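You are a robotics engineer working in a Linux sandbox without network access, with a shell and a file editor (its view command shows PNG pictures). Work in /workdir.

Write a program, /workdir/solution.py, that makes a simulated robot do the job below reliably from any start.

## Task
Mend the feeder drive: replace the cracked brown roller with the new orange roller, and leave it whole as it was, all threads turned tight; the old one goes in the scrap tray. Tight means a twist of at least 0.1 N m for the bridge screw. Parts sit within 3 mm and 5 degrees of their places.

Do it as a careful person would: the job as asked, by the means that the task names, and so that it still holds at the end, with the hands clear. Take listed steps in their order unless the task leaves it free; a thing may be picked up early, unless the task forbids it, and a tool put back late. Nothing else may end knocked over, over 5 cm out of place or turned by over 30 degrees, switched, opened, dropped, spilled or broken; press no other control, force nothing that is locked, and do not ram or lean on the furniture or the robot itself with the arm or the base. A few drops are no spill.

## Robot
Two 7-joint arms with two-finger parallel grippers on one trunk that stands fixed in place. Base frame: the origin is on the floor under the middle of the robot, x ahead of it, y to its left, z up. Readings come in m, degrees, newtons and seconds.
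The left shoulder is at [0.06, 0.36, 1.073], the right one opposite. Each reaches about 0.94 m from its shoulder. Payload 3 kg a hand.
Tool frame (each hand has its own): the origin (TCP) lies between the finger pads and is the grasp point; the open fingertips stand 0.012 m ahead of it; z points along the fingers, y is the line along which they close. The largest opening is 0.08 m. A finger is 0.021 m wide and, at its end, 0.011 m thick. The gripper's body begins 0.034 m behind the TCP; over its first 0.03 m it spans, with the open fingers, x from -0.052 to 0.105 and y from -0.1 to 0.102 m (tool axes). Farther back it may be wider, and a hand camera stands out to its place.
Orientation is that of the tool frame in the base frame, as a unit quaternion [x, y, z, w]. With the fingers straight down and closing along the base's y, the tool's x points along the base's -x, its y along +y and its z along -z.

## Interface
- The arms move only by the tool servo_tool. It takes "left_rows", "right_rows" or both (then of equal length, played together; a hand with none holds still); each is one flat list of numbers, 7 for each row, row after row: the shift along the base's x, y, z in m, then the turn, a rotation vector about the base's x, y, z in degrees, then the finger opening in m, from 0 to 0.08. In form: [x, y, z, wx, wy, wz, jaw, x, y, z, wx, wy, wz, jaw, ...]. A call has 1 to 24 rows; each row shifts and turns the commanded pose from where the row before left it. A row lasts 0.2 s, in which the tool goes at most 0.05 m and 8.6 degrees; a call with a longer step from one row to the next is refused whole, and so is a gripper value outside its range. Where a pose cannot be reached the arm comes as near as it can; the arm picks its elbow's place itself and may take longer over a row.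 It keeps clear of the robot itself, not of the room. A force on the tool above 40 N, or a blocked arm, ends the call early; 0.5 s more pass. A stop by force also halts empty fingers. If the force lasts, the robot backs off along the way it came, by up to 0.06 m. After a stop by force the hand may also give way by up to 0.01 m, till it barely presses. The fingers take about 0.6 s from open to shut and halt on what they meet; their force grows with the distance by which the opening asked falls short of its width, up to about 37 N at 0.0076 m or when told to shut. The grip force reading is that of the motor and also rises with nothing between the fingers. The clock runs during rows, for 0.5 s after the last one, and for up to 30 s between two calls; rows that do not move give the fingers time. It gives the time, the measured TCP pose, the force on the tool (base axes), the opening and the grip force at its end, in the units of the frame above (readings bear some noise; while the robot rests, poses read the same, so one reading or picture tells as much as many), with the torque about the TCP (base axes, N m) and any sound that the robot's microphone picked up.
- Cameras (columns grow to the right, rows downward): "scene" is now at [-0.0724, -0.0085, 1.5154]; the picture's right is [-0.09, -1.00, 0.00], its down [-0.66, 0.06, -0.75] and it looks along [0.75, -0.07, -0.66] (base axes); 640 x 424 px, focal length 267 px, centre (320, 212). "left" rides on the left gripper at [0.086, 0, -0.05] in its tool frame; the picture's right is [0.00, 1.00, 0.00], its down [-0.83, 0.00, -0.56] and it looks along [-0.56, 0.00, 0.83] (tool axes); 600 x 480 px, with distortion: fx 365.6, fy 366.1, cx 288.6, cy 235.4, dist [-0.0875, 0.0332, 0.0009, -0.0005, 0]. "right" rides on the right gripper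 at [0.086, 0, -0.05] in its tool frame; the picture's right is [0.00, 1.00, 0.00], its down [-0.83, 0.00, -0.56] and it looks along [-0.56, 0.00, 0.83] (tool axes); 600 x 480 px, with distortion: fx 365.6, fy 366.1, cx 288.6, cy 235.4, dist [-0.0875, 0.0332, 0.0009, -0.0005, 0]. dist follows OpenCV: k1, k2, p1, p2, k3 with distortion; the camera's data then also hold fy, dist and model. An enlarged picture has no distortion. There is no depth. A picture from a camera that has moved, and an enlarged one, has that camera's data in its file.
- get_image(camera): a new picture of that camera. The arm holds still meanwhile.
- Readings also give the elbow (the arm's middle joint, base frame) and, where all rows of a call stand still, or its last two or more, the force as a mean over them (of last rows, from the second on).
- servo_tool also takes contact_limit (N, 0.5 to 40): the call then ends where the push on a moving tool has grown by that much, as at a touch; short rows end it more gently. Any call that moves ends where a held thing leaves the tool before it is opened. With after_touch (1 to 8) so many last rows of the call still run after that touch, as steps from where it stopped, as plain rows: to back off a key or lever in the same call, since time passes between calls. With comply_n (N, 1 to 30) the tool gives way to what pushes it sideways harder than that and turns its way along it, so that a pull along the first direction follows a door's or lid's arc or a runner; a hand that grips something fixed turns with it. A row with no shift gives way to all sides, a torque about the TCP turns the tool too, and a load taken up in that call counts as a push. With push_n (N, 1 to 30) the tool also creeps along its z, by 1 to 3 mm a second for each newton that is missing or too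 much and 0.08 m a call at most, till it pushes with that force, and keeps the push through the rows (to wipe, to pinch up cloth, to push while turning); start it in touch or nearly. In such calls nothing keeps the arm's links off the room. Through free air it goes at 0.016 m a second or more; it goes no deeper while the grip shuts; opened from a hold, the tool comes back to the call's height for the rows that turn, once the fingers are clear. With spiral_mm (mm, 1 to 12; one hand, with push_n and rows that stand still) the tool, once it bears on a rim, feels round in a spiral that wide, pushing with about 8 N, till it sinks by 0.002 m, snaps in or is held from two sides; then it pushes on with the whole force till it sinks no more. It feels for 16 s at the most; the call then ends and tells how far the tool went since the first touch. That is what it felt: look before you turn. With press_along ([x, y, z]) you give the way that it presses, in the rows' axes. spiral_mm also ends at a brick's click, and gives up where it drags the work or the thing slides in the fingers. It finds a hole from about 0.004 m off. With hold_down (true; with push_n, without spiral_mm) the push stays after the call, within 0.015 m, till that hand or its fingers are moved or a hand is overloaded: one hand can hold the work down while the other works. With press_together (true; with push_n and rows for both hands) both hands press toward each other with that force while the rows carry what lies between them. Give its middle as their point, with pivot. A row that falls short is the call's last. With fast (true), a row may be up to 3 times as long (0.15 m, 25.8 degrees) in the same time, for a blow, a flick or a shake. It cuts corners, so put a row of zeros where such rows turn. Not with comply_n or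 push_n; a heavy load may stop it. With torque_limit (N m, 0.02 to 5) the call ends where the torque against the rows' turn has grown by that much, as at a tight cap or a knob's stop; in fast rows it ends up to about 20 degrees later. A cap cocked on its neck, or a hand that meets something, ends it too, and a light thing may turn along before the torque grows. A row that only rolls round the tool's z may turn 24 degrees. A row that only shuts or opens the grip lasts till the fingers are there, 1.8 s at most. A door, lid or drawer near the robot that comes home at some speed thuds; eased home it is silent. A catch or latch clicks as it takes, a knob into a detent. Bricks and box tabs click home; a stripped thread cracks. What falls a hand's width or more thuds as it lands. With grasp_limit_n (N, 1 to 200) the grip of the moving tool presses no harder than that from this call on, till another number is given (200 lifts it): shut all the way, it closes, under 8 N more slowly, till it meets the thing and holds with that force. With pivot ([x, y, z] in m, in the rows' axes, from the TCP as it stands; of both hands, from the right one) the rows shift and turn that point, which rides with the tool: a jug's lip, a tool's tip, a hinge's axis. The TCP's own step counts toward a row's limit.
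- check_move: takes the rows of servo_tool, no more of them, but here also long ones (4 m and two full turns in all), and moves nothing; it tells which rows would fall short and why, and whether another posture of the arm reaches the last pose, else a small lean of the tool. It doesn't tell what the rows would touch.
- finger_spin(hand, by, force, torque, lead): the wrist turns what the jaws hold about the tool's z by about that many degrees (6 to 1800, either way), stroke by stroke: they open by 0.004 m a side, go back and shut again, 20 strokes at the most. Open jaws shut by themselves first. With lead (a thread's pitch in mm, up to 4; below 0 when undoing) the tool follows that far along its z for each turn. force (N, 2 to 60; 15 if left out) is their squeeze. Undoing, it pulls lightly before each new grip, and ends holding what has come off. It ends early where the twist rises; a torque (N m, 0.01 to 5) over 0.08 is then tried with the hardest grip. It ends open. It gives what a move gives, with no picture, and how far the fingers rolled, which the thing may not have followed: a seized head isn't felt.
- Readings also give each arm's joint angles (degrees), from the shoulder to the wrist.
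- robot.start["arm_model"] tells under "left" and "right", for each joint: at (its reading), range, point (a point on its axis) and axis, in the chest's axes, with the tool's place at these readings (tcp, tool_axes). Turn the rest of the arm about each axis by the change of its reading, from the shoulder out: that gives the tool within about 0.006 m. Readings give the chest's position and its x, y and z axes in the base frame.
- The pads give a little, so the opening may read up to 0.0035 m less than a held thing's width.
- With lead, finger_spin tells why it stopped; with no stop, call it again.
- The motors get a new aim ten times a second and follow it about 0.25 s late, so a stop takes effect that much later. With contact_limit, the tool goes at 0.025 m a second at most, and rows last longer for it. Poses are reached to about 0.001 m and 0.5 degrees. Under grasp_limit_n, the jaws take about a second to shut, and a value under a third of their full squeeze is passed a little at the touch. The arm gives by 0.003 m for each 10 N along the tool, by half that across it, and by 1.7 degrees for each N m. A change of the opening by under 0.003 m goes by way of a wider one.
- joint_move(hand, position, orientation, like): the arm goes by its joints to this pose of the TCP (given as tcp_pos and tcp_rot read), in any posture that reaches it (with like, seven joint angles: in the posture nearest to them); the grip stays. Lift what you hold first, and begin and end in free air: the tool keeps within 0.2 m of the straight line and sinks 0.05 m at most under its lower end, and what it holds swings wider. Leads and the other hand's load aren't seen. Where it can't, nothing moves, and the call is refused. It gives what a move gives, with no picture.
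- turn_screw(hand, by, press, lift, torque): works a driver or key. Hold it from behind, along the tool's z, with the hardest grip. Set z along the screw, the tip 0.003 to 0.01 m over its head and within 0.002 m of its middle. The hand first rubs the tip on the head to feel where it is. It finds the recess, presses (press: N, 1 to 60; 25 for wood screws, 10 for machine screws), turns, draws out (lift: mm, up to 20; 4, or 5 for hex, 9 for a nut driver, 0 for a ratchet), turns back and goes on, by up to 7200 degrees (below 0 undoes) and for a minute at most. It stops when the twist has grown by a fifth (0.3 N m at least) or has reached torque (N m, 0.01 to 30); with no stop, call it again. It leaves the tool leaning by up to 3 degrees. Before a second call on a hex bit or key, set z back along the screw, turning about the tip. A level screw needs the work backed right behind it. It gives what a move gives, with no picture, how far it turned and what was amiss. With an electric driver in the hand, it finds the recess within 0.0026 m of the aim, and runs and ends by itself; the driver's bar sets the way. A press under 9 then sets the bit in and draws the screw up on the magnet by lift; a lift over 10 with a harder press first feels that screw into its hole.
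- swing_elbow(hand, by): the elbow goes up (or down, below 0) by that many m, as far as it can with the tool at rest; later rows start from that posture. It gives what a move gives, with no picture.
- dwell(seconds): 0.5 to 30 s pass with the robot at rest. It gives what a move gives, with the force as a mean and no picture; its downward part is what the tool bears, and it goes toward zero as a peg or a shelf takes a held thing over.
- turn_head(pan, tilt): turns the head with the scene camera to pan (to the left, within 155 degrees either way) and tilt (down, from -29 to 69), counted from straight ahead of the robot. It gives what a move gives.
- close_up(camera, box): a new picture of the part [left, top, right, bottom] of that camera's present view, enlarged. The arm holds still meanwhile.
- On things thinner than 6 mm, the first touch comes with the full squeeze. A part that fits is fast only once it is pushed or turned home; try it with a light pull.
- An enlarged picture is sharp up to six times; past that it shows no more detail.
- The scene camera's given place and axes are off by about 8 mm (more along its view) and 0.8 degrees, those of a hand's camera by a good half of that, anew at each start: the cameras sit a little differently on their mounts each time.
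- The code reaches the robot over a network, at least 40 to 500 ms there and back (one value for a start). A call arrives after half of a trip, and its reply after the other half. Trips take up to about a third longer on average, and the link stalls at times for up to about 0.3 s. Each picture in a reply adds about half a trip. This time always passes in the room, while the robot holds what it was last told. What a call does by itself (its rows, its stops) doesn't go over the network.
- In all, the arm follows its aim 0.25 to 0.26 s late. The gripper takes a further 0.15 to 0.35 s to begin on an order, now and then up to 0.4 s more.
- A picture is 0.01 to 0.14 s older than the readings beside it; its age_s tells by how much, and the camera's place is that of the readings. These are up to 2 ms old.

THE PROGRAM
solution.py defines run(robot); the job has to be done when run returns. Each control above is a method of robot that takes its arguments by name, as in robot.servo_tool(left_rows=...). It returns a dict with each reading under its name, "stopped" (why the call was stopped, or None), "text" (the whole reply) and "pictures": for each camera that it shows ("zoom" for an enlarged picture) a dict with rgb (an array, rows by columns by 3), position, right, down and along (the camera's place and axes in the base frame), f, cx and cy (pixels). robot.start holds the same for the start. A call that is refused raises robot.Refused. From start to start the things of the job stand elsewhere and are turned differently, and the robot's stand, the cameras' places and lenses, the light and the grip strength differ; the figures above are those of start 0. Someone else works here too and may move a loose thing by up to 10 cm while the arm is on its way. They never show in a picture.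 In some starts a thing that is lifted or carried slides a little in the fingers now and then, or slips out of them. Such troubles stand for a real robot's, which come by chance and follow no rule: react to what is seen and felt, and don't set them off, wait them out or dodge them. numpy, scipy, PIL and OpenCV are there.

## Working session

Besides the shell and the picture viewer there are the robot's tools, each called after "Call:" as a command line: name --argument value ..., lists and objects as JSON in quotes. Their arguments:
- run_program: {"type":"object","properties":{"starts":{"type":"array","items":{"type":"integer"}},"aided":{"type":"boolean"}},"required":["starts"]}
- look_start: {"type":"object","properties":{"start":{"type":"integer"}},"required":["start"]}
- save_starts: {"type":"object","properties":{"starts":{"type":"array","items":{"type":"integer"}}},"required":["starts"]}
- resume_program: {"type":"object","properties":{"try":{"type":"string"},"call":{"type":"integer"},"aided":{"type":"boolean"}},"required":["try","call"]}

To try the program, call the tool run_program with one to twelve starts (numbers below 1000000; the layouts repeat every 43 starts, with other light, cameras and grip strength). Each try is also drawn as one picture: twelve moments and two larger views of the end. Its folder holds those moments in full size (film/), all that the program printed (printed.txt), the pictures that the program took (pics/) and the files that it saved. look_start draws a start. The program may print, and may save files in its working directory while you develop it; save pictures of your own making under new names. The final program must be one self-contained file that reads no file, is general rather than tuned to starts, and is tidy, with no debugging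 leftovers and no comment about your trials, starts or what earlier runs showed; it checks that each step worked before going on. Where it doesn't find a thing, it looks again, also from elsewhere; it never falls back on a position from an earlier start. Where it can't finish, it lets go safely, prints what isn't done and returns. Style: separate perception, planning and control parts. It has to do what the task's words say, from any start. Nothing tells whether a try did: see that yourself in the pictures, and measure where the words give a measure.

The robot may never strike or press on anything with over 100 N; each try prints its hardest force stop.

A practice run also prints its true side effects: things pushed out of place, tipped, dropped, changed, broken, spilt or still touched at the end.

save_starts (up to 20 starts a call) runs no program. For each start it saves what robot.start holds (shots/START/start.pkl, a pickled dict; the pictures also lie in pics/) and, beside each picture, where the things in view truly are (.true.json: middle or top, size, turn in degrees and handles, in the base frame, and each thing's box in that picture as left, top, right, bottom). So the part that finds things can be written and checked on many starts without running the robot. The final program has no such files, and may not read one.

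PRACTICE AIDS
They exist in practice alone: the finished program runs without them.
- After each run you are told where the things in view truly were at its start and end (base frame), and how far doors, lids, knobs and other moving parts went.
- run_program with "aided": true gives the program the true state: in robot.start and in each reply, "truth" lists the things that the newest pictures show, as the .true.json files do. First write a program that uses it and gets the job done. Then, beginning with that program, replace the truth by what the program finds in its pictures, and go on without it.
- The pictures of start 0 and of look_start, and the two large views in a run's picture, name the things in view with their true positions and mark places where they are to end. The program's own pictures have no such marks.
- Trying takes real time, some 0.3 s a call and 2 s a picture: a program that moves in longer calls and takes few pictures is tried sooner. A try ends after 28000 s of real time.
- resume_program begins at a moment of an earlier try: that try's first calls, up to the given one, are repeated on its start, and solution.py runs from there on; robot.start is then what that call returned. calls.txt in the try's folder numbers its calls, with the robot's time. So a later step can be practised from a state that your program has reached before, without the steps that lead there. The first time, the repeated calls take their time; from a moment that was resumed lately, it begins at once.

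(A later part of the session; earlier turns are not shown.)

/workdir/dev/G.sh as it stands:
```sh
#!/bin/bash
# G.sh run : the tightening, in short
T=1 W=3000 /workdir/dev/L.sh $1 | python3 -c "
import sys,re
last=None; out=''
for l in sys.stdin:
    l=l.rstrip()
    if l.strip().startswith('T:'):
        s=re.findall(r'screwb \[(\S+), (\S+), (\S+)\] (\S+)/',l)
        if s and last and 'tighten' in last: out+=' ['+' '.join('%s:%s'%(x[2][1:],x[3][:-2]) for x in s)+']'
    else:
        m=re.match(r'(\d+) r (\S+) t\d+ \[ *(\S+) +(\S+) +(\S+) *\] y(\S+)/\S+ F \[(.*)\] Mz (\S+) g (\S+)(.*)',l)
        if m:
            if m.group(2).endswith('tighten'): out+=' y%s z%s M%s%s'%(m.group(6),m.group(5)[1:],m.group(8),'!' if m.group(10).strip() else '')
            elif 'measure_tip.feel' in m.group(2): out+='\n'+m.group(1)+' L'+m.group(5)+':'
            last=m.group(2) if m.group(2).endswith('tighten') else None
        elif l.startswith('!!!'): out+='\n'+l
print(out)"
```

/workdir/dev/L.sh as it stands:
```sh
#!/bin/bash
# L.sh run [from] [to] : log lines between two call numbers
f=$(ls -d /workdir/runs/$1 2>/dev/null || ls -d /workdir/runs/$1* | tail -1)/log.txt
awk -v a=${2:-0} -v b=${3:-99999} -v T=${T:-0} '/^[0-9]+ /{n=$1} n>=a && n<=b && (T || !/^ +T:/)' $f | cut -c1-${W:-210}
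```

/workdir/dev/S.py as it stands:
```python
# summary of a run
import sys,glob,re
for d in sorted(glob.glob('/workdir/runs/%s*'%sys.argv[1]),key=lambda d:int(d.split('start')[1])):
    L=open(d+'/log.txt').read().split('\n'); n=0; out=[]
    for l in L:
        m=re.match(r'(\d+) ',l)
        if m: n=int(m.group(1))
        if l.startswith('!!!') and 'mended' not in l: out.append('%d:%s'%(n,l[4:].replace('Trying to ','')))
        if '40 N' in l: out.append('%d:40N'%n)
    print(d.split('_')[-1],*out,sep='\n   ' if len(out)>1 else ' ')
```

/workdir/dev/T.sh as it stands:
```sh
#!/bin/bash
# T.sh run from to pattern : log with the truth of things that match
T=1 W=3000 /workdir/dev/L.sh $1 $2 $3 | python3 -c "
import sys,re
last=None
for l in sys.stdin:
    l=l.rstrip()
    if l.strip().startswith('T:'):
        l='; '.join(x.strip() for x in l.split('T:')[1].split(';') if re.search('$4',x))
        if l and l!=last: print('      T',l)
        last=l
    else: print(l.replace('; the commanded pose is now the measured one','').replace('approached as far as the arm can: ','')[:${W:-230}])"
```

```bash
cd /workdir; python3 dev/S.py 072; grep -n "=====\|holder" runs/072_start28/log.txt | grep -v holster | head -40; grep -h "  holder" runs/072_start{7,26,47}/log.txt; dev/G.sh 072_start28 | cut -c1-600
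```

```text
start7 118:40N
start26
start28
   131:take out the second screw: the screw doesn't lift
   266:put on the bridge: the bridge slipped out of the fingers
   388:put in the second screw: the screw slipped out of the fingers
   482:put in the second screw: it doesn't take its thread
   497:put in the second screw: the fingers missed the screw
   562:tighten the screws: the screwdriver slipped out of the fingers
   711:tighten the screws: a screw doesn't get tight
   833:tighten the screws: a screw doesn't get tight
   853:TIME CAP
start47
   29:take out the first screw: the right hand was stopped on its way
   271:40N
3:===== 0 look over the bench
38:===== 15 bring the drive within reach
59:===== 27 take out the first screw
121:===== 78 take out the second screw
236:===== 175 take off the bridge
254:===== 187 take off the spacer
271:===== 198 take off the cracked roller
286:===== 209 put the cracked roller in the scrap tray
312:===== 227 put on the new roller
344:===== 246 put on the spacer
365:===== 259 put on the bridge
424:===== 295 put in the first screw
514:===== 364 put in the second screw
773:===== 554 tighten the screws
1247:      holder [ 770.1 -310.1] [[771.5, -332.7], [778.0, -302.8]] [0.19 1.38]
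      holder [ 781.9 -302.5] [[777.1, -302.7], [770.3, -275.2]] [1.43 0.14]
      holder [ 834.5 -252.6] [[828.3, -251.8]] [1.28]
      holder [ 781.9 -402.1] [[771.9, -429.9], [778.8, -401.9]] [0.15 1.27]

!!! Trying to take out the second screw: the screw doesn't lift
!!! Trying to put on the bridge: the bridge slipped out of the fingers
!!! Trying to put in the second screw: the screw slipped out of the fingers
!!! Trying to put in the second screw: it doesn't take its thread
!!! Trying to put in the second screw: the fingers missed the screw
!!! Trying to tighten the screws: the screwdriver slipped out of the fingers
576 L918.8: y130 z73.2 M-0.02! [93:-66 89:-151] y100 z71.2 M-0.04! [93:-66 89:-159] y94 z72.1 M0.21! [93:-66 89:-159] y89 z72.1 M0.31! [93:-66 89:-165] y91 z72.1 M-0.03! [93:-66 89:-165]
593 L918.7: y130 z78.4 M0.01! [94:-44 89:-165] y20 z77. M-0.01! [93:-92 89:-165] y14 z77. M0.02! [93:-97 89:-165] y8 z77. M0.01! [93:-103 89:-165] y2 z77. M-0.02! [93:-107 89:-165] y-4 z78. M-0.05! [93:-109 89:-165] y-10 z77.9 M0.02! [93:-110 89:-165] y-16 z77.9 M-0.01! [93:-113 89:-165] y-22 z77.6 M0.01! [93:-114 89:-165] y-28 z77.6 M-0.03! [93:-115 89:-165] y-34 z79.1 M0.01! [93:-116 89:-165] y-40 z79.1 M0.02! [93:-119 89:-165] y-37 z78.2 M0.01! [93:-118 89:-165]
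617 L921.6: y130 z83.2 M0.0! [93:-136 89:-165] y20 z78.5 M0.02! [93:-148 89:-165] y14 z78.5 M0.01! [93:-153 89:-165] y8 z78.5 M-0.04! [93:-158 89:-165] y2 z78.3 M-0.02! [93:-164 89:-165] y-4 z78.3 M-0.04! [93:-170 89:-165] y-10 z78.3 M0.02! [93:-175 89:-165] y-16 z78.3 M-0.01! [93:179 89:-165] y-22 z78.3 M-0.01! [93:173 89:-165] y-28 z78.3 M0.02! [93:167 89:-165] y-34 z78.3 M0.01! [93:161 89:-165] y-40 z78.3 M0.01! [93:157 89:-165] y-37 z78.3 M0.0! [93:157 89:-165]
641 L921.: y130 z76. M0.0! [94:143 89:-165] y21 z74.8 M-0.01! [94:-168 89:-165] y15 z74.8 M0.0! [94:-163 89:-165] y8 z75. M0.01! [94:-155 89:-165] y3 z75.8 M-0.01! [94:-149 89:-165] y-4 z75.8 M0.01! [94:-145 89:-165] y-10 z75.9 M0.03! [94:-141 89:-165] y-16 z75.9 M-0.01! [94:-138 89:-165] y-21 z75.9 M0.0! [94:-135 89:-165] y-27 z75.8 M0.01! [94:-136 89:-165] y-34 z75.7 M-0.01! [94:-137 89:-165] y-39 z75.7 M-0.01! [95:-138 89:-165] y-37 z74.8 M-0.03! [95:-141 89:-165]
665 L924.2: y130 z82.1 M0.0! [93:-124 89:-165] y20 z81.9 M0.02! [93:137 89:-165] y14 z81.9 M-0.02! [93:132 89:-165] y8 z81.9 M0.02! [93:126 89:-165] y2 z81.9 M0.04! [93:121 89:-165] y-4 z81.2 M0.03! [93:116 89:-165] y-10 z81.1 M-0.01! [93:111 89:-165] y-16 z81.1 M-0.01! [93:105 89:-165] y-22 z81.1 M-0.01! [93:99 89:-165] y-28 z81.1 M0.05! [93:94 89:-165] y-34 z81.1 M-0.01! [93:88 89:-165] y-40 z81.1 M0.04! [93:82 89:-165] y-37 z81.1 M0.01! [93:83 89:-165]
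689 L924.6: y130 z85.9 M-0.01! [93:11 89:-165] y20 z80.2 M-0.03! [96:31 89:-165] y14 z80.2 M0.04! [96:32 89:-165] y8 z78.7 M0.0! [96:32 89:-165] y2 z78.7 M0.0! [96:32 89:-165] y-4 z78.7 M-0.01! [96:32 89:-165] y-10 z79.8 M0.0! [96:32 89:-165] y-16 z79.3 M0.04! [96:32 89:-165] y-22 z79.3 M-0.02! [96:32 89:-165] y-28 z79.5 M-0.01! [96:32 89:-165] y-34 z79.5 M-0.01! [96:32 89:-165] y-40 z79.3 M-0.03! [96:32 89:-165] y-37 z78.9 M0.02! [96:32 89:-165]
!!! Trying to tighten the screws: a screw doesn't get tight
715 L928.2: y130 z64.8 M0.0! [61:-8 89:-165] y20 z63.7 M0.04! [61:-8 89:-165] y14 z64.2 M0.02! [61:-8 89:-165] y8 z64.1 M-0.02! [61:-8 89:-165] y2 z64.2 M-0.02! [61:-8 89:-165] y-4 z64.1 M0.01! [61:-8 89:-165] y-10 z64.1 M-0.01! [61:-8 89:-165] y-16 z64.1 M-0.02! [61:-8 89:-165] y-22 z64.1 M0.02! [61:-8 89:-165] y-28 z64.1 M-0.03! [61:-8 89:-165] y-34 z64.1 M-0.02! [61:-8 89:-165] y-40 z64.1 M0.01! [61:-8 89:-165] y-37 z64.1 M0.01! [61:-8 89:-165]
739 L927.2: y130 z64.8 M-0.03! [61:-8 89:-165] y20 z65.1 M0.03! [61:-8 89:-165] y14 z65.1 M-0.01! [61:-8 89:-165] y8 z65.1 M0.02! [61:-8 89:-165] y2 z65.1 M-0.02! [61:-8 89:-165] y-4 z65.1 M0.01! [61:-8 89:-165] y-10 z64.2 M-0.02! [61:-8 89:-165] y-16 z64.2 M0.01! [61:-8 89:-165] y-22 z64.2 M-0.03! [61:-8 89:-165] y-28 z64.2 M0.0! [61:-8 89:-165] y-34 z64.2 M-0.02! [61:-8 89:-165] y-40 z64.2 M0.01! [61:-8 89:-165] y-37 z64.2 M0.0! [61:-8 89:-165]
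763 L927.1: y130 z63.7 M-0.01! [61:-8 89:-165] y20 z63.6 M-0.01! [61:-8 89:-165] y14 z65.4 M0.01! [61:-8 89:-165] y8 z64.7 M0.0! [61:-8 89:-165] y2 z64.7 M0.0! [61:-8 89:-165] y-4 z64.7 M-0.01! [61:-8 89:-165] y-10 z64.7 M0.0! [61:-8 89:-165] y-16 z63.8 M-0.01! [61:-8 89:-165] y-22 z63.8 M0.02! [61:-8 89:-165] y-28 z64.2 M-0.03! [61:-8 89:-165] y-34 z64.2 M0.01! [61:-8 89:-165] y-40 z64.2 M0.0! [61:-8 89:-165] y-37 z64.2 M0.03! [61:-8 89:-165]
787 L928.6: y130 z66.7 M0.01! [61:-8 89:-165] y20 z66.7 M0.04! [61:-8 89:-165] y14 z66.7 M-0.01! [61:-8 89:-165] y8 z66.7 M0.0! [61:-8 89:-165] y2 z66.6 M0.01! [61:-8 89:-165] y-4 z66.6 M0.0! [61:-8 89:-165] y-10 z66.6 M0.05! [61:-8 89:-165] y-16 z66.6 M0.01! [61:-8 89:-165] y-22 z66.6 M0.01! [61:-8 89:-165] y-28 z66. M-0.01! [61:-8 89:-165] y-34 z66. M-0.01! [61:-8 89:-165] y-40 z66. M0.0! [61:-8 89:-165] y-37 z66. M-0.01! [61:-8 89:-165]
811 L930.1: y130 z86.4 M-0.02! [61:-8 89:-165] y20 z70.9 M0.04! [61:-8 89:-165] y14 z70.9 M0.01! [61:-8 89:-165] y8 z70.9 M0.04! [61:-8 89:-165] y2 z71.4 M0.01! [61:-8 89:-165] y-4 z71.4 M-0.01! [61:-8 89:-165] y-10 z71.4 M0.05! [61:-8 89:-165] y-16 z71.4 M0.02! [61:-8 89:-165] y-22 z72.6 M0.04! [61:-8 89:-165] y-28 z72.6 M-0.01! [61:-8 89:-165] y-34 z72.6 M0.0! [61:-8 89:-165] y-40 z72.6 M-0.03! [61:-8 89:-165] y-37 z72.6 M-0.02! [61:-8 89:-165]
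!!! Trying to tighten the screws: a screw doesn't get tight
837 L934.4:
842 L934.2:
!!! TIME CAP
```

```bash
cd /workdir; dev/T.sh 072_start28 364 556 'screwb' | grep -v "fit \|search" | sed 's/put_in\.//; s/stopped in row//; s/(right hand)//' | cut -c1-170
```

```text
364 r run_in.leave_screw.roll t662 [621.5 -59.4 835.2] y-27/0.4 F [0.1, -0.5, 0.0] Mz 0.08 g 0.0191 j20,34,8
===== 364 put in the second screw
365 r find.close_in.travel t665 [ 661.1 -246.4  807.5] y15/0.3 F [0.2, 1.3, -0.3] Mz -0.01 g 0.0292 j-2,35,12
366 close_up right grab.find.close_in
      T screwb [653, -246, 744] 58.0/71; screwb [621, -59, 789] -151.0/0
      locate screw (array([ 650.8, -244.5,  744.4]), 'y-117/72 q0.66')
367 r find.close_in.travel t670 [ 647.8 -243.5  807.2] y-27/31.9 F [-0.1, -0.2, -0.3] Mz 0.02 g 0.0292 j52,40,-41
368 close_up right grab.find.close_in
      locate screw None
369 r find.close_in.travel t677 [ 648.3 -243.2  806. ] y153/32.3 F [0.2, 0.4, -0.3] Mz 0.02 g 0.0292 j25,32,-17
370 r find.close_in.travel t678 [ 648.3 -243.3  805.9] y153/32.3 F [-0.3, 0.1, -0.3] Mz 0.01 g 0.0292 j25,32,-17
371 close_up right grab.find.close_in
372 r pick_up.grab.travel t684 [ 651.4 -243.9  807.4] y-28/31.8 F [0.0, 0.5, 0.6] Mz 0.02 g 0.0292 j50,39,-40
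373 r pick_up.grab.travel t685 [ 649.5 -243.5  781.1] y-28/31.9 F [0.3, 0.1, 0.2] Mz -0.01 g 0.0292 j50,44,-40
374 r pick_up.grab.feel t687 [ 650.5 -245.7  757.5] y-28/31.9 F [-0.7, -0.8, 0.5] Mz -0.01 g 0.0292 j50,48,-39
375 r pick_up.grab.grip t688 [ 650.6 -245.7  757.6] y-28/31.9 F [-0.4, 0.1, -0.7] Mz -0.02 g 0.0098 j50,48,-39
376 r pick_up.grab.feel t690 [ 650.7 -242.6  768.1] y-28/31.9 F [-0.4, -0.4, -0.4] Mz 0.01 g 0.0098 j50,46,-39
377 r pick_up_upright.lay_down.travel t696 [ 676.  -402.4  867.7] y-28/14.7 F [0.1, 0.4, 0.5] Mz 0.03 g 0.0098 j-18,34,14
378 r pick_up_upright.lay_down.travel t699 [ 684.8 -459.4  780.5] y-28/32.1 F [-0.3, -0.6, 0.4] Mz 0.0 g 0.0098 j-20,58,12
379 r pick_up_upright.lay_down.feel t701 [ 685.2 -460.1  755.8] y-28/32.1 F [0.1, -0.3, -0.2] Mz 0.02 g 0.0098 j-19,61,11  8 : touch
380 r pick_up_upright.lay_down.grip t703 [ 685.2 -460.1  755.8] y-28/32.1 F [-0.7, 0.5, -0.8] Mz 0.0 g 0.0188 j-19,61,11
381 r pick_up_upright.lay_down.move t704 [ 684.1 -460.4  793.6] y-28/32.1 F [0.3, 0.7, 0.4] Mz 0.0 g 0.0188 j-20,56,12
382 r find.close_in.travel t708 [ 674.6 -454.5  807.1] y15/0.3 F [0.8, 0.3, -0.3] Mz 0.0 g 0.0287 j-24,36,15
383 close_up right grab.find.close_in
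      T screwb [677, -456, 746] 47.0/0; screwb [621, -59, 789] -151.0/0
384 r pick_up.grab.travel t710 [ 676.9 -455.8  780.9] y15/0.3 F [-0.4, -0.1, -0.3] Mz -0.02 g 0.0287 j-23,40,14
385 r pick_up.grab.feel t712 [ 678.2 -456.9  755.4] y15/0.3 F [-0.4, 0.4, -0.1] Mz 0.02 g 0.0287 j-22,43,13
386 r pick_up.grab.grip t713 [ 678.3 -456.7  757.6] y15/0.3 F [1.0, -1.2, -0.2] Mz -0.01 g 0.0095 j-22,43,13
387 r pick_up.grab.feel t715 [ 678.4 -456.5  768.5] y15/0.3 F [0.6, -0.3, 0.8] Mz -0.01 g 0.0095 j-22,41,13
388 r put_on.sight_drive.travel t718 [ 680.7 -248.9  813.9] y-1/0.3 F [-0.1, 0.8, 0.3] Mz 0.0 g 0.0001 j-3,36,14  16 : the held thing left the tool
!!! Trying to put in the second screw: the screw slipped out of the fingers
389 l recover.withdraw.grip t720 [ 452.7  451.8 1080. ] y0/0.3 F [0.2, 0.2, -0.5] Mz 0.01 g 0.0463 j16,-29,-27
390 r recover.withdraw.grip t721 [ 680.7 -249.5  812.5] y-1/0.4 F [0.7, 0.0, -0.2] Mz -0.02 g 0.0188 j-3,36,14
391 r recover.withdraw t723 [ 679.3 -250.5  864.4] y-1/0.4 F [-0.4, -0.7, 0.7] Mz -0.01 g 0.0188 j-4,31,15
392 r put_on.feel_for.travel t726 [680.8  68.4 852.2] y-26/0.4 F [-0.3, -0.3, -0.3] Mz 0.04 g 0.032 j27,53,11
393 r put_on.feel_for.feel t730 [682.7  66.8 804.7] y-26/0.4 F [-0.6, -0.2, 0.5] Mz 0.0 g 0.032 j28,58,10
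394 r put_on.feel_for.grip t731 [682.7  66.8 804.7] y-26/0.4 F [0.0, -0.4, -0.4] Mz -0.03 g 0.0003 j28,58,10
395 r put_on.feel_for.grip t732 [682.7  66.7 804.7] y-26/0.4 F [0.1, -0.2, 0.1] Mz 0.0 g 0.032 j28,58,10
396 r put_on.feel_for.move t734 [682.6  65.4 844.1] y-26/0.4 F [0.5, 0.1, -0.6] Mz -0.03 g 0.032 j26,54,12
397 r put_on.feel_for.travel t737 [ 679.9 -249.7  864.3] y-1/0.4 F [-0.5, 0.2, 0.1] Mz -0.05 g 0.032 j-3,30,14
398 r find.leads.travel t740 [ 649.7 -250.9  933.4] y0/0.3 F [-0.1, 0.2, -0.3] Mz 0.01 g 0.0798 j-5,19,16
399 close_up right find.leads.screws_near
      T screwb [679, -331, 746] 33.0/0; screwb [621, -59, 789] -151.0/0
400 close_up right find.leads.screws_near
      locate screw (array([ 679. , -328.4,  746.2]), 'y-2/0 q0.77')
401 close_up right find.leads.screws_near
      locate screw None
402 close_up right find.leads.screws_near
      locate screw (array([ 679. , -328.4,  746.2]), 'y2/0 q0.76')
403 close_up right find.leads.screws_near
      locate screw None
404 close_up right find.leads.screws_near
      locate screw None
405 close_up right find.leads.screws_near
      locate screw None
406 r find.close_in.travel t749 [ 677.4 -332.4  807.5] y15/8.1 F [0.3, -0.4, 0.5] Mz 0.01 g 0.0293 j-11,34,13
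407 close_up right grab.find.close_in
      locate screw (array([ 678. , -328.6,  746.2]), 'y3/0 q0.73')
408 r pick_up.grab.travel t752 [ 676.6 -330.3  781.3] y-0/8.0 F [0.8, 0.8, 0.1] Mz -0.04 g 0.0293 j-4,36,6
409 r pick_up.grab.feel t754 [ 677.5 -330.7  756. ] y-0/8.0 F [-0.3, 0.1, -1.0] Mz 0.0 g 0.0293 j-4,40,5
410 r pick_up.grab.grip t756 [ 677.5 -330.8  756. ] y-0/8.0 F [-0.4, -0.3, 0.1] Mz 0.01 g 0.0096 j-4,40,5
411 r pick_up.grab.feel t757 [ 677.9 -331.4  767.1] y-0/8.0 F [0.3, 0.3, -0.3] Mz 0.0 g 0.0096 j-4,38,6
412 r pick_up_upright.lay_down.travel t760 [ 688.4 -398.9  780.1] y30/7.9 F [0.4, -0.6, 0.0] Mz -0.01 g 0.0096 j-23,40,18
413 r pick_up_upright.lay_down.feel t762 [ 688.3 -398.1  755.6] y30/7.9 F [0.3, 0.5, 0.0] Mz 0.0 g 0.0096 j-22,44,17  8 : touch
414 r pick_up_upright.lay_down.grip t764 [ 688.3 -398.1  755.6] y30/7.9 F [-0.2, 0.3, 0.0] Mz 0.01 g 0.0185 j-22,44,17
415 r pick_up_upright.lay_down.move t765 [ 690.  -398.   794.8] y30/7.9 F [-0.2, -0.8, -0.6] Mz 0.01 g 0.0185 j-23,38,19
416 r find.close_in.travel t767 [ 691.2 -394.2  804.5] y15/0.2 F [0.1, 0.2, 0.7] Mz 0.02 g 0.0287 j-16,38,14
417 close_up right grab.find.close_in
      T screwb [691, -397, 746] 63.0/0; screwb [621, -59, 789] -151.0/0
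      locate screw (array([ 690.7, -397.1,  746.2]), 'y2/0 q0.61')
418 r pick_up.grab.travel t771 [ 690.3 -395.5  780.2] y15/0.2 F [-0.2, -0.6, -0.2] Mz 0.01 g 0.0287 j-16,40,13
419 r pick_up.grab.feel t772 [ 691.4 -397.1  755.6] y15/0.2 F [0.1, 0.4, -0.1] Mz 0.01 g 0.0287 j-15,44,12
420 r pick_up.grab.grip t774 [ 691.4 -397.1  755.5] y15/0.2 F [0.3, -0.2, 0.1] Mz -0.04 g 0.0096 j-15,44,12
421 r pick_up.grab.feel t775 [ 691.9 -396.6  766.6] y15/0.2 F [-0.3, -0.3, -0.6] Mz 0.0 g 0.0096 j-15,42,12
422 r put_on.sight_drive.travel t781 [ 690.2 -258.2  826.7] y3/0.0 F [0.0, -0.2, 0.5] Mz -0.03 g 0.0096 j-4,36,14
423 r put_on.sight_drive.travel t786 [683.8  70.9 816.8] y-26/0.1 F [0.2, -0.3, 0.5] Mz 0.0 g 0.0096 j29,57,8
424 get_image right put_on.sight_drive
      T screwb [684, 71, 808] 22.0/0
425 r put_on.move t787 [684.2  67.  808.6] y-27/0.6 F [-0.3, -0.7, -1.7] Mz -0.03 g 0.0096 j29,57,8
426 r put_on.move t788 [682.6  64.7 811.1] y-27/0.1 F [0.9, 0.0, -0.7] Mz -0.01 g 0.0096 j29,56,8
427 r put_on.feel t789 [682.4  66.7 804.3] y-27/0.2 F [0.3, -0.1, 1.5] Mz 0.0 g 0.0096 j29,57,8  4 : touch
428 r put_on.grip t791 [682.4  66.7 804.3] y-27/0.2 F [0.6, 0.1, 0.4] Mz -0.01 g 0.0187 j29,57,8
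429 r put_on.move t793 [681.7  66.7 845.4] y-27/0.2 F [0.3, -0.9, 0.1] Mz 0.01 g 0.0187 j29,53,8
430 r straddle.sight_drive.travel t795 [650.9   3.8 853.8] y-27/0.2 F [0.0, -0.5, 0.2] Mz 0.0 g 0.0187 j24,41,8
431 get_image right run_in.straddle.sight_drive
      T screwb [684, 67, 793] 93.0/38; screwb [621, -59, 789] -151.0/0
432 r run_in.straddle.move t796 [684.3  66.5 823.4] y-26/0.3 F [0.0, -0.1, -0.3] Mz 0.0 g 0.0187 j29,56,8
433 r run_in.straddle.roll t799 [683.8  65.7 825.4] y205/0.5 F [0.3, 0.9, -0.5] Mz 0.02 g 0.0187 j8,64,42
434 r run_in.straddle.move t800 [683.3  65.3 815.5] y205/0.5 F [-0.2, -0.7, 0.9] Mz -0.01 g 0.0187 j8,65,42
435 r run_in.straddle.move t801 [684.7  66.9 816.1] y204/0.1 F [0.3, 0.5, -0.3] Mz -0.01 g 0.0187 j8,66,42
436 r run_in.straddle.feel t804 [683.2  66.1 803.6] y204/0.1 F [0.2, 0.2, -0.4] Mz 0.05 g 0.0187 j9,66,41  11 : touch
437 r run_in.straddle.move t804 [683.5  66.3 804. ] y204/0.1 F [0.1, -0.2, 0.1] Mz 0.05 g 0.0187 j9,66,41
438 r run_in.swing_back.grip t806 [683.4  66.3 803.9] y204/0.1 F [-0.8, -0.9, -0.1] Mz 0.01 g 0.0187 j9,66,41
439 r run_in.swing_back t807 [683.8  67.5 805.9] y204/0.1 F [0.8, 0.4, -0.8] Mz 0.0 g 0.0187 j9,66,41
440 r run_in.swing_back.move t808 [683.3  65.1 806.1] y204/0.1 F [0.0, 0.8, -1.3] Mz 0.01 g 0.0187 j9,66,41
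441 r run_in.grip t809 [683.3  66.6 806. ] y204/0.1 F [-0.7, 0.4, -0.3] Mz 0.01 g 0.0095 j8,66,41
442 r run_in t812 [682.8  66.7 806. ] y-40/0.1 F [0.4, 3.3, 0.2] Mz -0.02 g 0.0094 j33,57,2
      T screwb [682, 67, 794] -141.0/35; screwb [621, -59, 789] -151.0/0
443 r run_in.swing_back.grip t813 [683.2  65.3 805.1] y-40/0.3 F [0.0, -0.1, 0.1] Mz 0.02 g 0.0186 j33,57,2
444 r run_in.swing_back t816 [684.2  65.8 805.1] y204/0.3 F [0.1, 0.0, -0.7] Mz 0.0 g 0.0186 j9,66,40
445 r run_in.swing_back.move t817 [681.8  66.6 806.3] y204/0.4 F [0.8, -0.6, -0.6] Mz 0.01 g 0.0186 j9,65,40
446 r run_in.grip t819 [681.8  66.6 806.4] y204/0.4 F [0.1, -0.2, -0.3] Mz -0.02 g 0.0096 j9,65,40
447 r run_in t822 [681.7  66.3 806.2] y-40/0.3 F [2.3, -0.6, 2.1] Mz 0.02 g 0.0096 j32,57,4
      T screwb [684, 65, 794] -15.0/31; screwb [621, -59, 789] -151.0/0
448 r run_in.swing_back.grip t823 [682.4  66.5 805.9] y-40/0.3 F [-0.3, -0.1, -0.3] Mz -0.01 g 0.0185 j32,57,4
449 r run_in.swing_back t826 [683.1  66.1 808.3] y204/0.1 F [0.1, -0.2, 0.7] Mz 0.02 g 0.0185 j8,66,41
450 r run_in.swing_back.move t827 [684.3  67.  804.2] y204/0.1 F [0.0, 0.1, 0.2] Mz 0.01 g 0.0185 j9,66,41
451 r run_in.grip t828 [684.3  67.  804.2] y204/0.1 F [0.4, 0.2, 0.1] Mz -0.01 g 0.0096 j9,66,41
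452 r run_in t831 [682.6  67.7 805.3] y-40/0.3 F [-0.9, 0.5, 1.0] Mz 0.0 g 0.0096 j33,57,2
      T screwb [682, 67, 794] 116.0/18; screwb [621, -59, 789] -151.0/0
453 r run_in.swing_back.grip t833 [682.3  66.3 804.4] y-40/0.3 F [0.1, 0.5, 0.4] Mz 0.0 g 0.0184 j33,57,2
454 r run_in.swing_back t836 [682.   65.7 803.7] y204/0.5 F [-0.1, -0.4, -0.3] Mz 0.0 g 0.0184 j9,66,40
455 r run_in.swing_back.move t837 [682.9  66.9 807.5] y204/0.2 F [0.4, 0.1, 0.1] Mz -0.02 g 0.0184 j9,66,40
456 r run_in.grip t838 [682.8  66.9 807.4] y204/0.2 F [0.0, -0.7, 0.9] Mz 0.0 g 0.0094 j9,66,40
457 r run_in t841 [682.9  68.2 806.9] y-40/0.1 F [-3.1, 1.1, 2.7] Mz -0.04 g 0.0094 j32,57,4
      T screwb [685, 66, 794] -1.0/33; screwb [621, -59, 789] -151.0/0
458 r run_in.swing_back.grip t842 [684.6  67.7 804.9] y-40/0.1 F [0.2, -0.2, 0.4] Mz 0.04 g 0.0186 j32,57,4
459 r run_in.swing_back t846 [684.9  67.1 805.7] y205/0.3 F [0.2, 1.1, 0.0] Mz -0.02 g 0.0186 j9,66,41
460 r run_in.swing_back.move t847 [682.6  65.  807.2] y204/0.3 F [-0.9, -0.2, -0.1] Mz -0.01 g 0.0186 j8,66,41
461 r run_in.grip t848 [682.9  64.8 806.9] y204/0.3 F [-0.5, 0.6, 0.3] Mz 0.02 g 0.0099 j8,66,41
462 r run_in t851 [683.5  65.3 804.4] y-40/0.3 F [1.4, -1.7, 1.5] Mz -0.01 g 0.0099 j33,57,2
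      T screwb [681, 67, 794] 104.0/27; screwb [621, -59, 789] -151.0/0
463 r run_in.swing_back.grip t852 [681.8  66.5 802.7] y-40/0.3 F [-0.2, -0.6, -0.7] Mz 0.01 g 0.0186 j33,57,2
464 r run_in.swing_back t856 [682.8  65.8 804.8] y204/0.1 F [-0.2, -0.6, 0.2] Mz 0.02 g 0.0186 j8,66,42
465 r run_in.swing_back.move t856 [682.8  65.9 804.9] y205/0.0 F [-0.3, 0.5, -0.3] Mz 0.0 g 0.0186 j8,66,42
466 r run_in.grip t858 [683.5  67.9 804.1] y205/0.5 F [0.6, -0.7, -0.4] Mz -0.01 g 0.0097 j8,66,42
467 r run_in t860 [682.8  66.  804. ] y-40/0.2 F [0.5, 1.3, 1.3] Mz 0.02 g 0.0097 j32,57,4
      T screwb [684, 65, 794] -135.0/22; screwb [621, -59, 789] -151.0/0
468 r run_in.swing_back.grip t862 [683.   65.5 804. ] y-40/0.1 F [-1.1, -0.2, 2.8] Mz 0.0 g 0.0183 j32,57,4
469 r run_in.swing_back t865 [682.8  67.4 804.4] y204/0.6 F [1.0, 0.6, 1.7] Mz -0.01 g 0.0183 j9,66,41
470 r run_in.swing_back.move t866 [681.5  67.3 804.7] y205/0.5 F [0.6, 0.2, 0.5] Mz -0.05 g 0.0184 j9,66,40
471 r run_in.grip t867 [681.6  67.3 804.8] y205/0.3 F [1.2, 0.8, -0.9] Mz -0.04 g 0.0096 j9,66,40
472 r run_in t870 [683.9  67.5 804.3] y-40/0.6 F [1.6, 4.2, 1.7] Mz 0.0 g 0.0096 j32,57,4
      T screwb [682, 67, 794] 42.0/26; screwb [621, -59, 789] -151.0/0
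473 r run_in.swing_back.grip t872 [684.   67.5 804.3] y-40/0.5 F [0.0, 0.7, 0.0] Mz -0.01 g 0.0187 j32,57,4
474 r run_in.swing_back t876 [682.6  64.  804.2] y204/0.4 F [0.5, -0.2, -0.1] Mz -0.02 g 0.0187 j8,66,41
475 r run_in.swing_back.move t876 [682.5  66.8 803.9] y204/0.3 F [-0.1, 0.9, 0.1] Mz 0.03 g 0.0187 j8,66,41
476 r run_in.grip t878 [683.9  66.8 804.9] y204/0.3 F [0.1, -0.7, -0.4] Mz -0.01 g 0.0097 j8,66,41
477 r run_in t881 [683.7  66.6 805.9] y-40/0.5 F [-1.1, 1.0, 2.8] Mz -0.01 g 0.0097 j32,58,3
      T screwb [685, 66, 793] -90.0/36; screwb [621, -59, 789] -151.0/0
478 r run_in.screw_holds.feel t882 [684.5  66.4 808.1] y-40/0.5 F [0.7, -0.6, 0.3] Mz 0.03 g 0.0097 j32,57,3
479 r run_in.screw_holds.move t883 [682.2  67.1 806.3] y-40/0.5 F [-1.9, -0.9, 4.8] Mz 0.0 g 0.0097 j32,58,3
480 r run_in.leave_screw.grip t885 [682.2  67.2 806.3] y-40/0.5 F [-0.6, 0.6, -0.5] Mz 0.04 g 0.0188 j32,58,3
481 r run_in.leave_screw.move t886 [684.6  68.3 832.3] y-40/0.5 F [0.1, 0.9, -0.9] Mz 0.0 g 0.0188 j32,55,3
482 r run_in.leave_screw.roll t887 [685.1  68.1 832.7] y-26/0.3 F [-0.2, -0.3, -0.1] Mz -0.02 g 0.0188 j31,55,6
!!! Trying to put in the second screw: it doesn't take its thread
483 l recover.withdraw.grip t888 [ 452.8  451.9 1080. ] y0/0.3 F [-0.7, 0.4, -0.4] Mz 0.02 g 0.0463 j16,-29,-26
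484 r recover.withdraw.grip t889 [685.   68.  832.6] y-26/0.1 F [0.4, -0.3, 0.1] Mz 0.02 g 0.0188 j31,55,6
485 r recover.withdraw t891 [683.7  65.6 884.2] y-26/0.1 F [0.3, 0.4, -0.1] Mz -0.01 g 0.0188 j30,50,6
486 r straddle.sight_drive.travel t893 [652.6   2.  856.3] y-27/0.3 F [1.0, -1.0, -0.7] Mz -0.02 g 0.0188 j27,40,6
487 get_image right run_in.straddle.sight_drive
      T screwb [685, 66, 793] -89.0/36; screwb [621, -59, 789] -151.0/0
488 r run_in.straddle.move t894 [681.1  66.3 825.2] y-27/0.1 F [-0.4, -0.1, 0.7] Mz -0.02 g 0.0188 j31,55,5
489 r run_in.straddle.roll t897 [681.3  67.2 824.3] y204/0.0 F [0.6, 0.3, -0.3] Mz -0.03 g 0.0188 j8,64,41
490 r run_in.straddle.move t898 [681.9  67.9 814.8] y204/0.0 F [-0.3, -0.1, -0.3] Mz 0.02 g 0.0188 j9,65,41
491 r run_in.straddle.move t899 [684.3  68.1 815.1] y204/0.0 F [-0.8, 0.6, 0.1] Mz 0.04 g 0.0188 j9,65,41
492 r run_in.straddle.feel t901 [683.3  68.5 806.2] y204/0.0 F [-0.6, 0.3, -0.3] Mz -0.03 g 0.0188 j9,66,40  8 : touch
493 r run_in.straddle.move t902 [683.3  68.3 808.8] y204/0.0 F [-0.1, 0.2, -0.4] Mz 0.0 g 0.0188 j9,66,40
494 r run_in.swing_back.grip t903 [683.3  68.4 808.6] y204/0.0 F [-0.4, -0.7, -0.1] Mz 0.0 g 0.0188 j9,66,40
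495 r run_in.swing_back t904 [683.   68.1 809.1] y204/0.0 F [-0.3, -0.1, -0.5] Mz 0.02 g 0.0188 j9,65,40
496 r run_in.swing_back.move t905 [682.3  68.  810.7] y204/0.0 F [0.3, 0.6, 0.2] Mz -0.01 g 0.0188 j9,66,40
497 r run_in.grip t907 [684.3  68.4 813. ] y204/0.5 F [-0.3, -0.8, 5.5] Mz 0.0 g 0.0 j9,65,41
!!! Trying to put in the second screw: the fingers missed the screw
498 l recover.withdraw.grip t908 [ 452.6  451.9 1080. ] y0/0.3 F [0.5, 0.1, 0.3] Mz 0.0 g 0.0463 j16,-29,-26
499 r recover.withdraw.grip t910 [684.2  68.4 813.3] y204/0.5 F [0.3, -0.5, 0.8] Mz -0.01 g 0.0188 j9,65,41
500 r recover.withdraw t911 [683.5  67.8 860.7] y204/0.5 F [0.6, -0.1, -0.6] Mz -0.01 g 0.0188 j8,61,42
501 r straddle.sight_drive.travel t917 [658.6  18.  860.9] y21/0.4 F [1.2, 1.0, 0.0] Mz 0.02 g 0.0188 j21,43,14
502 r straddle.sight_drive.travel t919 [651.8   4.3 850.6] y-26/0.0 F [-0.2, 0.0, -0.3] Mz 0.01 g 0.0188 j28,41,5
503 get_image right run_in.straddle.sight_drive
      T screwb [684, 66, 793] -108.0/37; screwb [621, -59, 789] -151.0/0
504 r run_in.straddle.move t921 [682.1  66.4 824.8] y-26/0.0 F [-0.3, -0.3, 0.0] Mz 0.01 g 0.0188 j31,55,4
505 r run_in.straddle.roll t924 [684.   65.7 827.6] y204/0.4 F [0.6, -0.6, 0.8] Mz 0.01 g 0.0188 j9,63,40
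506 r run_in.straddle.move t925 [683.   65.9 816.3] y203/0.4 F [0.5, 0.1, -0.6] Mz 0.01 g 0.0188 j9,64,40
507 r run_in.straddle.move t926 [683.1  65.7 816. ] y203/0.5 F [0.4, -0.5, 0.1] Mz -0.02 g 0.0188 j9,64,40
508 r run_in.straddle.feel t928 [681.6  66.9 803.9] y203/0.3 F [-0.3, -0.3, 0.1] Mz -0.04 g 0.0188 j9,65,40  11 : touch
509 r run_in.straddle.move t929 [680.5  65.1 803.8] y203/0.4 F [0.0, 0.4, -0.1] Mz 0.03 g 0.0188 j9,65,40
510 r run_in.swing_back.grip t930 [680.5  65.1 803.9] y203/0.4 F [-0.2, -0.5, -0.4] Mz 0.0 g 0.0188 j9,65,40
511 r run_in.swing_back t931 [682.9  67.  806.6] y203/0.4 F [0.0, -0.5, -0.4] Mz 0.01 g 0.0188 j9,65,40
512 r run_in.swing_back.move t932 [681.   67.3 807.2] y203/0.4 F [0.3, -0.3, -0.3] Mz -0.02 g 0.0188 j9,65,40
513 r run_in.grip t934 [680.3  65.7 806.6] y203/0.4 F [0.4, 0.0, 0.2] Mz 0.0 g 0.0098 j9,65,40
514 r run_in t937 [684.3  67.2 806.7] y-41/0.5 F [3.1, 0.4, 1.3] Mz -0.03 g 0.0097 j34,57,0
      T screwb [681, 68, 794] 28.0/20; screwb [621, -59, 789] -151.0/0
515 r run_in.swing_back.grip t938 [680.8  66.8 806. ] y-41/0.0 F [-0.7, -0.5, 0.5] Mz 0.01 g 0.0184 j34,57,1
516 r run_in.swing_back t941 [680.6  66.3 805.7] y203/0.1 F [-0.2, -0.3, 0.4] Mz 0.0 g 0.0184 j10,64,38
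517 r run_in.swing_back.move t942 [681.1  67.1 806.2] y203/0.2 F [0.0, 0.1, -1.2] Mz -0.01 g 0.0184 j10,64,38
518 r run_in.grip t943 [681.8  66.7 806.2] y203/0.6 F [-0.6, 1.1, 0.9] Mz 0.0 g 0.0093 j10,65,38
519 r run_in t946 [681.7  66.6 806.7] y-41/0.5 F [-0.9, -1.4, 4.5] Mz -0.05 g 0.0093 j34,57,0
      T screwb [684, 67, 794] -160.0/18; screwb [621, -59, 789] -151.0/0
520 r run_in.swing_back.grip t948 [683.6  66.6 805.1] y-41/0.4 F [0.4, -0.9, 0.3] Mz 0.03 g 0.0184 j34,57,0
521 r run_in.swing_back t951 [682.1  68.  807.2] y203/0.3 F [-0.4, 0.4, -0.8] Mz -0.05 g 0.0184 j10,65,39
522 r run_in.swing_back.move t952 [681.2  67.2 805. ] y204/0.7 F [0.1, -0.4, 0.8] Mz 0.04 g 0.0184 j9,65,40
523 r run_in.grip t953 [681.3  67.1 805.2] y203/0.7 F [-0.4, -0.5, 1.3] Mz 0.01 g 0.0097 j9,65,40
524 r run_in t956 [681.8  66.9 805.9] y-41/0.5 F [2.0, -1.5, 2.8] Mz 0.04 g 0.0097 j34,57,0
      T screwb [680, 68, 794] -34.0/27; screwb [621, -59, 789] -151.0/0
525 r run_in.swing_back.grip t957 [682.5  68.4 804.6] y-41/0.6 F [0.6, -0.3, 0.4] Mz 0.03 g 0.0187 j34,57,0
526 r run_in.swing_back t961 [681.3  66.7 805.6] y204/0.7 F [-0.7, 0.0, -0.7] Mz 0.03 g 0.0187 j9,65,39
527 r run_in.swing_back.move t962 [681.2  67.  805.1] y203/0.0 F [0.3, -1.2, -0.2] Mz -0.03 g 0.0187 j10,65,39
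528 r run_in.grip t963 [681.2  67.1 805.3] y203/0.0 F [-0.4, -0.2, 0.0] Mz 0.0 g 0.0095 j10,65,39
529 r run_in t966 [681.4  65.9 805.3] y-41/0.2 F [-0.6, 0.3, 2.7] Mz 0.0 g 0.0095 j34,57,0
      T screwb [683, 66, 793] 82.0/31; screwb [621, -59, 789] -151.0/0
530 r run_in.swing_back.grip t967 [683.4  65.9 804.7] y-41/0.1 F [0.0, 0.0, 0.1] Mz -0.03 g 0.0187 j34,57,0
531 r run_in.swing_back t970 [681.6  66.  804.3] y203/0.0 F [0.3, -0.5, 0.2] Mz -0.02 g 0.0187 j10,65,39
532 r run_in.swing_back.move t971 [680.8  67.8 806. ] y203/0.6 F [1.0, -0.8, -0.6] Mz 0.03 g 0.0187 j10,65,39
533 r run_in.grip t973 [681.   67.3 806.1] y203/0.5 F [0.5, 0.6, 0.0] Mz 0.02 g 0.0098 j10,65,39
534 r run_in t975 [680.5  67.7 805.7] y-41/0.7 F [1.9, -2.3, 1.9] Mz 0.01 g 0.0098 j34,57,0
      T screwb [680, 69, 795] -134.0/23; screwb [621, -59, 789] -151.0/0
535 r run_in.swing_back.grip t977 [680.5  67.8 805.7] y-41/0.5 F [-0.4, -0.2, 0.1] Mz 0.0 g 0.0186 j34,57,1
536 r run_in.swing_back t980 [681.1  67.4 804.2] y203/0.6 F [-0.1, 0.6, -0.5] Mz -0.02 g 0.0186 j9,66,40
537 r run_in.swing_back.move t981 [682.7  66.2 805.3] y203/0.5 F [-0.1, -0.7, 0.4] Mz -0.01 g 0.0186 j9,65,40
538 r run_in.grip t982 [682.6  66.4 805.5] y203/0.5 F [-0.2, 0.8, 0.8] Mz 0.0 g 0.0095 j9,65,40
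539 r run_in t985 [682.2  68.8 806. ] y-41/0.3 F [-2.6, 2.2, 1.8] Mz 0.0 g 0.0095 j34,57,1
      T screwb [684, 66, 794] -5.0/37; screwb [621, -59, 789] -151.0/0
540 r run_in.swing_back.grip t987 [682.3  68.5 806. ] y-41/0.4 F [-0.2, -0.2, 0.7] Mz 0.02 g 0.0188 j34,57,1
541 r run_in.swing_back t990 [682.4  67.1 805.5] y203/0.1 F [0.7, -0.3, -0.2] Mz 0.02 g 0.0188 j10,65,38
542 r run_in.swing_back.move t991 [682.1  66.3 805.5] y203/0.7 F [0.6, -1.1, -0.9] Mz -0.02 g 0.0188 j10,64,38
543 r run_in.grip t992 [682.2  66.  805.6] y203/0.7 F [0.5, 0.0, 0.2] Mz -0.01 g 0.0095 j10,64,38
544 r run_in t995 [683.6  67.2 805.9] y-41/0.3 F [1.0, 0.1, 3.1] Mz -0.01 g 0.0095 j35,57,-1
      T screwb [681, 68, 794] 116.0/21; screwb [621, -59, 789] -151.0/0
545 r run_in.swing_back.grip t996 [682.   67.1 804.9] y-41/0.4 F [-0.3, 0.6, 0.7] Mz -0.02 g 0.0184 j35,57,-1
546 r run_in.swing_back t1000 [681.7  66.  803.7] y203/0.5 F [-0.3, 0.4, 0.0] Mz 0.03 g 0.0184 j10,65,39
547 r run_in.swing_back.move t1001 [681.5  67.8 807.2] y203/0.2 F [0.5, -0.2, 0.5] Mz 0.0 g 0.0184 j10,65,38
548 r run_in.grip t1002 [681.3  68.2 807.6] y203/0.3 F [-0.5, 1.1, 0.1] Mz -0.01 g 0.0096 j10,65,39
549 r run_in t1005 [681.1  64.2 806.5] y-41/0.3 F [-3.0, -3.8, 3.7] Mz 0.03 g 0.0096 j35,57,-1
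      T screwb [683, 66, 794] -66.0/25; screwb [621, -59, 789] -151.0/0
550 r run_in.screw_holds.feel t1006 [681.1  64.2 806.5] y-41/0.3 F [-1.9, -2.6, -0.6] Mz 0.03 g 0.0096 j35,57,-1  4 : touch
551 r run_in.screw_holds.move t1007 [682.7  67.1 806.1] y-41/0.6 F [-2.3, -5.4, 3.1] Mz -0.01 g 0.0098 j35,58,-1
552 r run_in.leave_screw.grip t1009 [682.7  67.2 806. ] y-41/0.6 F [0.2, -0.1, -0.1] Mz -0.02 g 0.0185 j35,57,-1
553 r run_in.leave_screw.move t1010 [680.9  70.5 835.9] y-40/0.3 F [0.7, 0.6, -1.3] Mz -0.01 g 0.0185 j35,54,-1
554 r run_in.leave_screw.roll t1010 [682.   69.6 834.8] y-26/0.6 F [-1.1, -0.1, 0.2] Mz -0.01 g 0.0185 j34,55,2
===== 554 tighten the screws
555 r take_driver.sight_driver.travel t1016 [ 775.2 -297.   982.2] y15/0.0 F [0.2, -1.3, 0.4] Mz 0.0 g 0.0601 j2,35,4
556 get_image right ready_driver.take_driver.sight_driver
      T screwb [684, 67, 793] -66.0/36
```

```bash
cd /workdir; dev/T.sh 072_start47 20 36 'screwb' | cut -c1-230; dev/T.sh 072_start47 266 273 'screwb' | cut -c1-230; dev/T.sh 072_start7 114 120 'screwb' | cut -c1-230; grep -n "46 N\|passed its" runs/072_start28/log.txt | cut -c1-200;  dev/G.sh 072_start7 | cut -c1-400;  dev/G.sh 072_start47 | cut -c1-400; dev/G.sh 072_start26 | cut -c1-400
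```

```text
20 r undo.straddle.move t47 [ 670.6 -114.2  814.3] y-49/0.2 F [-0.1, 0.2, -0.1] Mz 0.01 g 0.0189 j22,39,0
21 r undo.straddle.feel t50 [ 670.1 -114.1  804.5] y-49/0.2 F [0.6, -0.3, -0.2] Mz -0.03 g 0.0186 j22,40,0 stopped in row 10 (right hand): touch
22 r undo.straddle.move t51 [ 672.5 -113.6  804. ] y-49/0.2 F [-0.6, -0.1, 0.1] Mz 0.0 g 0.0189 j22,40,0
23 r take_off.undo.grip t53 [ 670.3 -116.1  805.9] y-49/0.4 F [-3.9, -2.1, 2.3] Mz -0.02 g 0.0094 j22,40,0
24 r take_off.undo.roll t56 [ 669.9 -115.8  805.2] y196/0.7 F [-2.6, -3.8, -1.0] Mz -0.03 g 0.0093 j-16,52,44
25 r undo.swing_back.grip t58 [ 669.9 -115.9  805.3] y196/0.7 F [-0.1, 1.0, 0.1] Mz 0.01 g 0.0192 j-16,52,44
26 r take_off.undo.swing_back t61 [ 670.3 -114.6  804.7] y-49/0.5 F [-0.1, 0.1, 0.3] Mz -0.01 g 0.0192 j22,40,0
27 r undo.swing_back.move t62 [ 670.4 -114.6  807.3] y-49/0.2 F [-0.2, -0.2, -0.3] Mz 0.03 g 0.0192 j22,40,0
28 r take_off.undo.grip t64 [ 670.  -115.   807.4] y-49/0.2 F [-2.3, -1.1, -0.1] Mz 0.04 g 0.0093 j22,40,0
29 r take_off.undo.roll t66 [ 670.7 -114.5  808.5] y75/0.3 F [-0.3, -0.7, -0.6] Mz -0.01 g 0.0 j1,43,23 stopped in row 7 (right hand): the held thing left the tool
!!! Trying to take out the first screw: the right hand was stopped on its way
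30 l recover.withdraw.grip t67 [ 449.1  451.  1080.3] y0/0.0 F [-0.2, 0.1, 0.4] Mz 0.01 g 0.0801 j0,-27,-12
31 r recover.withdraw.grip t69 [ 671.2 -114.   808.3] y75/0.3 F [-0.9, 0.7, -0.7] Mz -0.02 g 0.0191 j1,43,23
32 r recover.withdraw t71 [ 668.9 -113.6  857.6] y75/0.3 F [-0.9, -0.2, 0.2] Mz -0.02 g 0.0191 j-0,37,25
33 r straddle.sight_drive.travel t74 [665.4 -44.2 856.8] y4/0.3 F [-1.8, 0.8, 0.1] Mz -0.03 g 0.0191 j17,39,12
34 get_image right undo.straddle.sight_drive
      T screwb [660, 24, 789] -86.0/0; screwb [670, -115, 790] -86.0/0
      search orange [ 534. -514.  740.] y0 q0.00
      fit fit_drive [665.5 -46.7 740.2] y-85.9/0.2 q0.93 d [ 1.1  0.  -0.4]
35 r undo.straddle.move t76 [ 671.4 -116.6  823.2] y4/0.2 F [-0.6, 0.5, 0.1] Mz 0.03 g 0.0191 j12,39,10
36 r undo.straddle.roll t78 [ 670.7 -114.5  825.5] y-49/0.5 F [0.0, 0.3, -1.3] Mz 0.0 g 0.0191 j22,38,0
266 r put_in.put_on.move t536 [ 668.5 -112.4  812.4] y4/0.3 F [0.2, 0.6, -0.3] Mz 0.01 g 0.0099 j15,40,7
267 r put_in.put_on.feel t538 [ 668.  -113.   809.2] y4/0.3 F [-0.3, 0.8, 0.6] Mz -0.03 g 0.0099 j15,40,7 stopped in row 4 (right hand): touch
268 r put_in.put_on.feel t538 [ 669.4 -111.8  812.6] y4/0.3 F [-0.8, -0.4, -0.7] Mz 0.03 g 0.0099 j15,40,7
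269 r put_in.put_on.move t540 [ 669.2 -112.7  811.8] y4/0.2 F [-0.1, -0.1, 0.1] Mz 0.01 g 0.0099 j15,40,7
270 r put_in.put_on.move t541 [ 669.2 -112.4  812.1] y4/0.2 F [-0.2, 0.0, 0.2] Mz -0.01 g 0.0099 j15,40,7
271 r put_in.put_on.feel t542 [ 668.5 -113.2  803.9] y4/0.1 F [-0.1, -0.3, 1.1] Mz -0.01 g 0.0099 j15,40,7 stopped in row 4 (right hand): the force on the tool passed its limit at 40 N (the readings are from after the stop)
272 r put_in.put_on.grip t544 [ 668.5 -113.2  804. ] y4/0.1 F [0.5, 0.0, 1.3] Mz -0.01 g 0.0187 j15,40,7
273 r put_in.put_on.move t546 [ 669.3 -114.3  844.6] y4/0.1 F [-0.5, 0.2, -0.1] Mz 0.0 g 0.0187 j15,36,8
114 r take_off.sight_drive.travel t253 [651.3  39.3 855.2] y21/0.1 F [-0.4, 0.5, -0.2] Mz -0.03 g 0.0188 j25,44,11
115 get_image right take_off.sight_drive
      T screwb [650, 41, 793] -45.0/0; screwb [782, -157, 746] -79.0/0
      search orange [ 548. -386.  740.] y0 q0.00
      fit fit_drive [675.9 -25.5 739.9] y-68.7/0.1 q0.88 d [ 0.1 -0.2  0.6]
116 r take_off.move t256 [651.8  41.1 833.9] y21/0.1 F [1.0, -0.5, 0.5] Mz -0.01 g 0.0188 j26,46,11
117 r take_off.feel t258 [649.6  41.3 804. ] y21/0.1 F [-0.6, -0.1, 1.7] Mz -0.02 g 0.0188 j26,50,10
118 r take_off.grip t259 [649.3  41.2 804.1] y21/0.1 F [0.8, 0.5, 1.0] Mz 0.03 g 0.0095 j26,50,10 stopped in row 1 (right hand): the force on the tool passed its limit at 40 N (the readings are from after the stop)
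119 r take_off.unseat.feel t261 [651.8  40.9 808.4] y21/0.1 F [-0.1, 0.1, 0.2] Mz -0.01 g 0.0095 j26,49,10
120 r take_off.unseat.feel t262 [652.   41.3 816.8] y21/0.1 F [0.5, 0.1, -0.3] Mz 0.01 g 0.0095 j26,48,10
783:562 r ready_driver.measure_tip.travel t1031 [ 811.8 -371.6  990.7] y15/2.2 F [0.1, -0.5, -0.7] Mz 0.0 g 0.0 j-2,40,2 stopped in row 10 (right hand): the force on the tool passed its limit at 46 N 

412 L918.3: y130 z73.6 M0.04! [89:-66 89:165] y70 z71.8 M-0.03! [89:-66 89:155] y65 z71.1 M-0.01! [89:-66 89:155] y59 z71.1 M0.31! [89:-66 89:150] y61 z71.1 M-0.05! [89:-66 89:150]
428 L917.9: y130 z71.8 M-0.02! [89:-66 89:150] y110 z71.3 M-0.01! [89:-74 89:150] y104 z70. M0.17! [89:-75 89:150] y98 z70. M0.29! [89:-81 89:150] y100 z69.9 M-0.03! [89:-81 89:150]
444 L917.7:
!!! The feeder drive is mended.

!!! Trying to take out the first screw: the right hand was stopped on its way
412 L919.9: y130 z73.4 M0.0! [89:108 89:0] y84 z71.5 M0.0! [89:108 89:-10] y78 z71.5 M0.17! [89:108 89:-11] y72 z72.5 M0.29! [89:108 89:-16] y75 z72.5 M-0.03! [89:108 89:-16]
429 L919.8: y130 z73.8 M-0.01! [89:108 89:-16] y100 z72.9 M0.03! [89:96 89:-16] y95 z72.9 M0.17! [89:96 89:-16] y89 z72.4 M0.31! [89:90 89:-16] y91 z72.4 M-0.01! [89:90 89:-16]
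445 L920.:
!!! The feeder drive is mended.

375 L917.5: y130 z69.7 M0.03! [89:-75 89:129] y120 z69.7 M-0.01! [89:-75 89:116] y114 z69.7 M0.22! [89:-75 89:115] y108 z71.1 M0.19! [89:-75 89:109] y102 z71.7 M0.37! [89:-75 89:103] y104 z70.9 M0.02! [89:-75 89:103]
392 L917.7: y130 z70.7 M-0.06! [89:-75 89:103] y91 z70.2 M-0.01! [89:-90 89:103] y86 z70.8 M0.22! [89:-93 89:103] y80 z70.8 M0.19! [89:-99 89:103] y74 z69.5 M0.27! [89:-105 89:103] y68 z69.5 M0.37! [89:-111 89:103] y70 z69.5 M-0.02! [89:-111 89:103]
410 L917.7:
!!! The feeder drive is mended.
```

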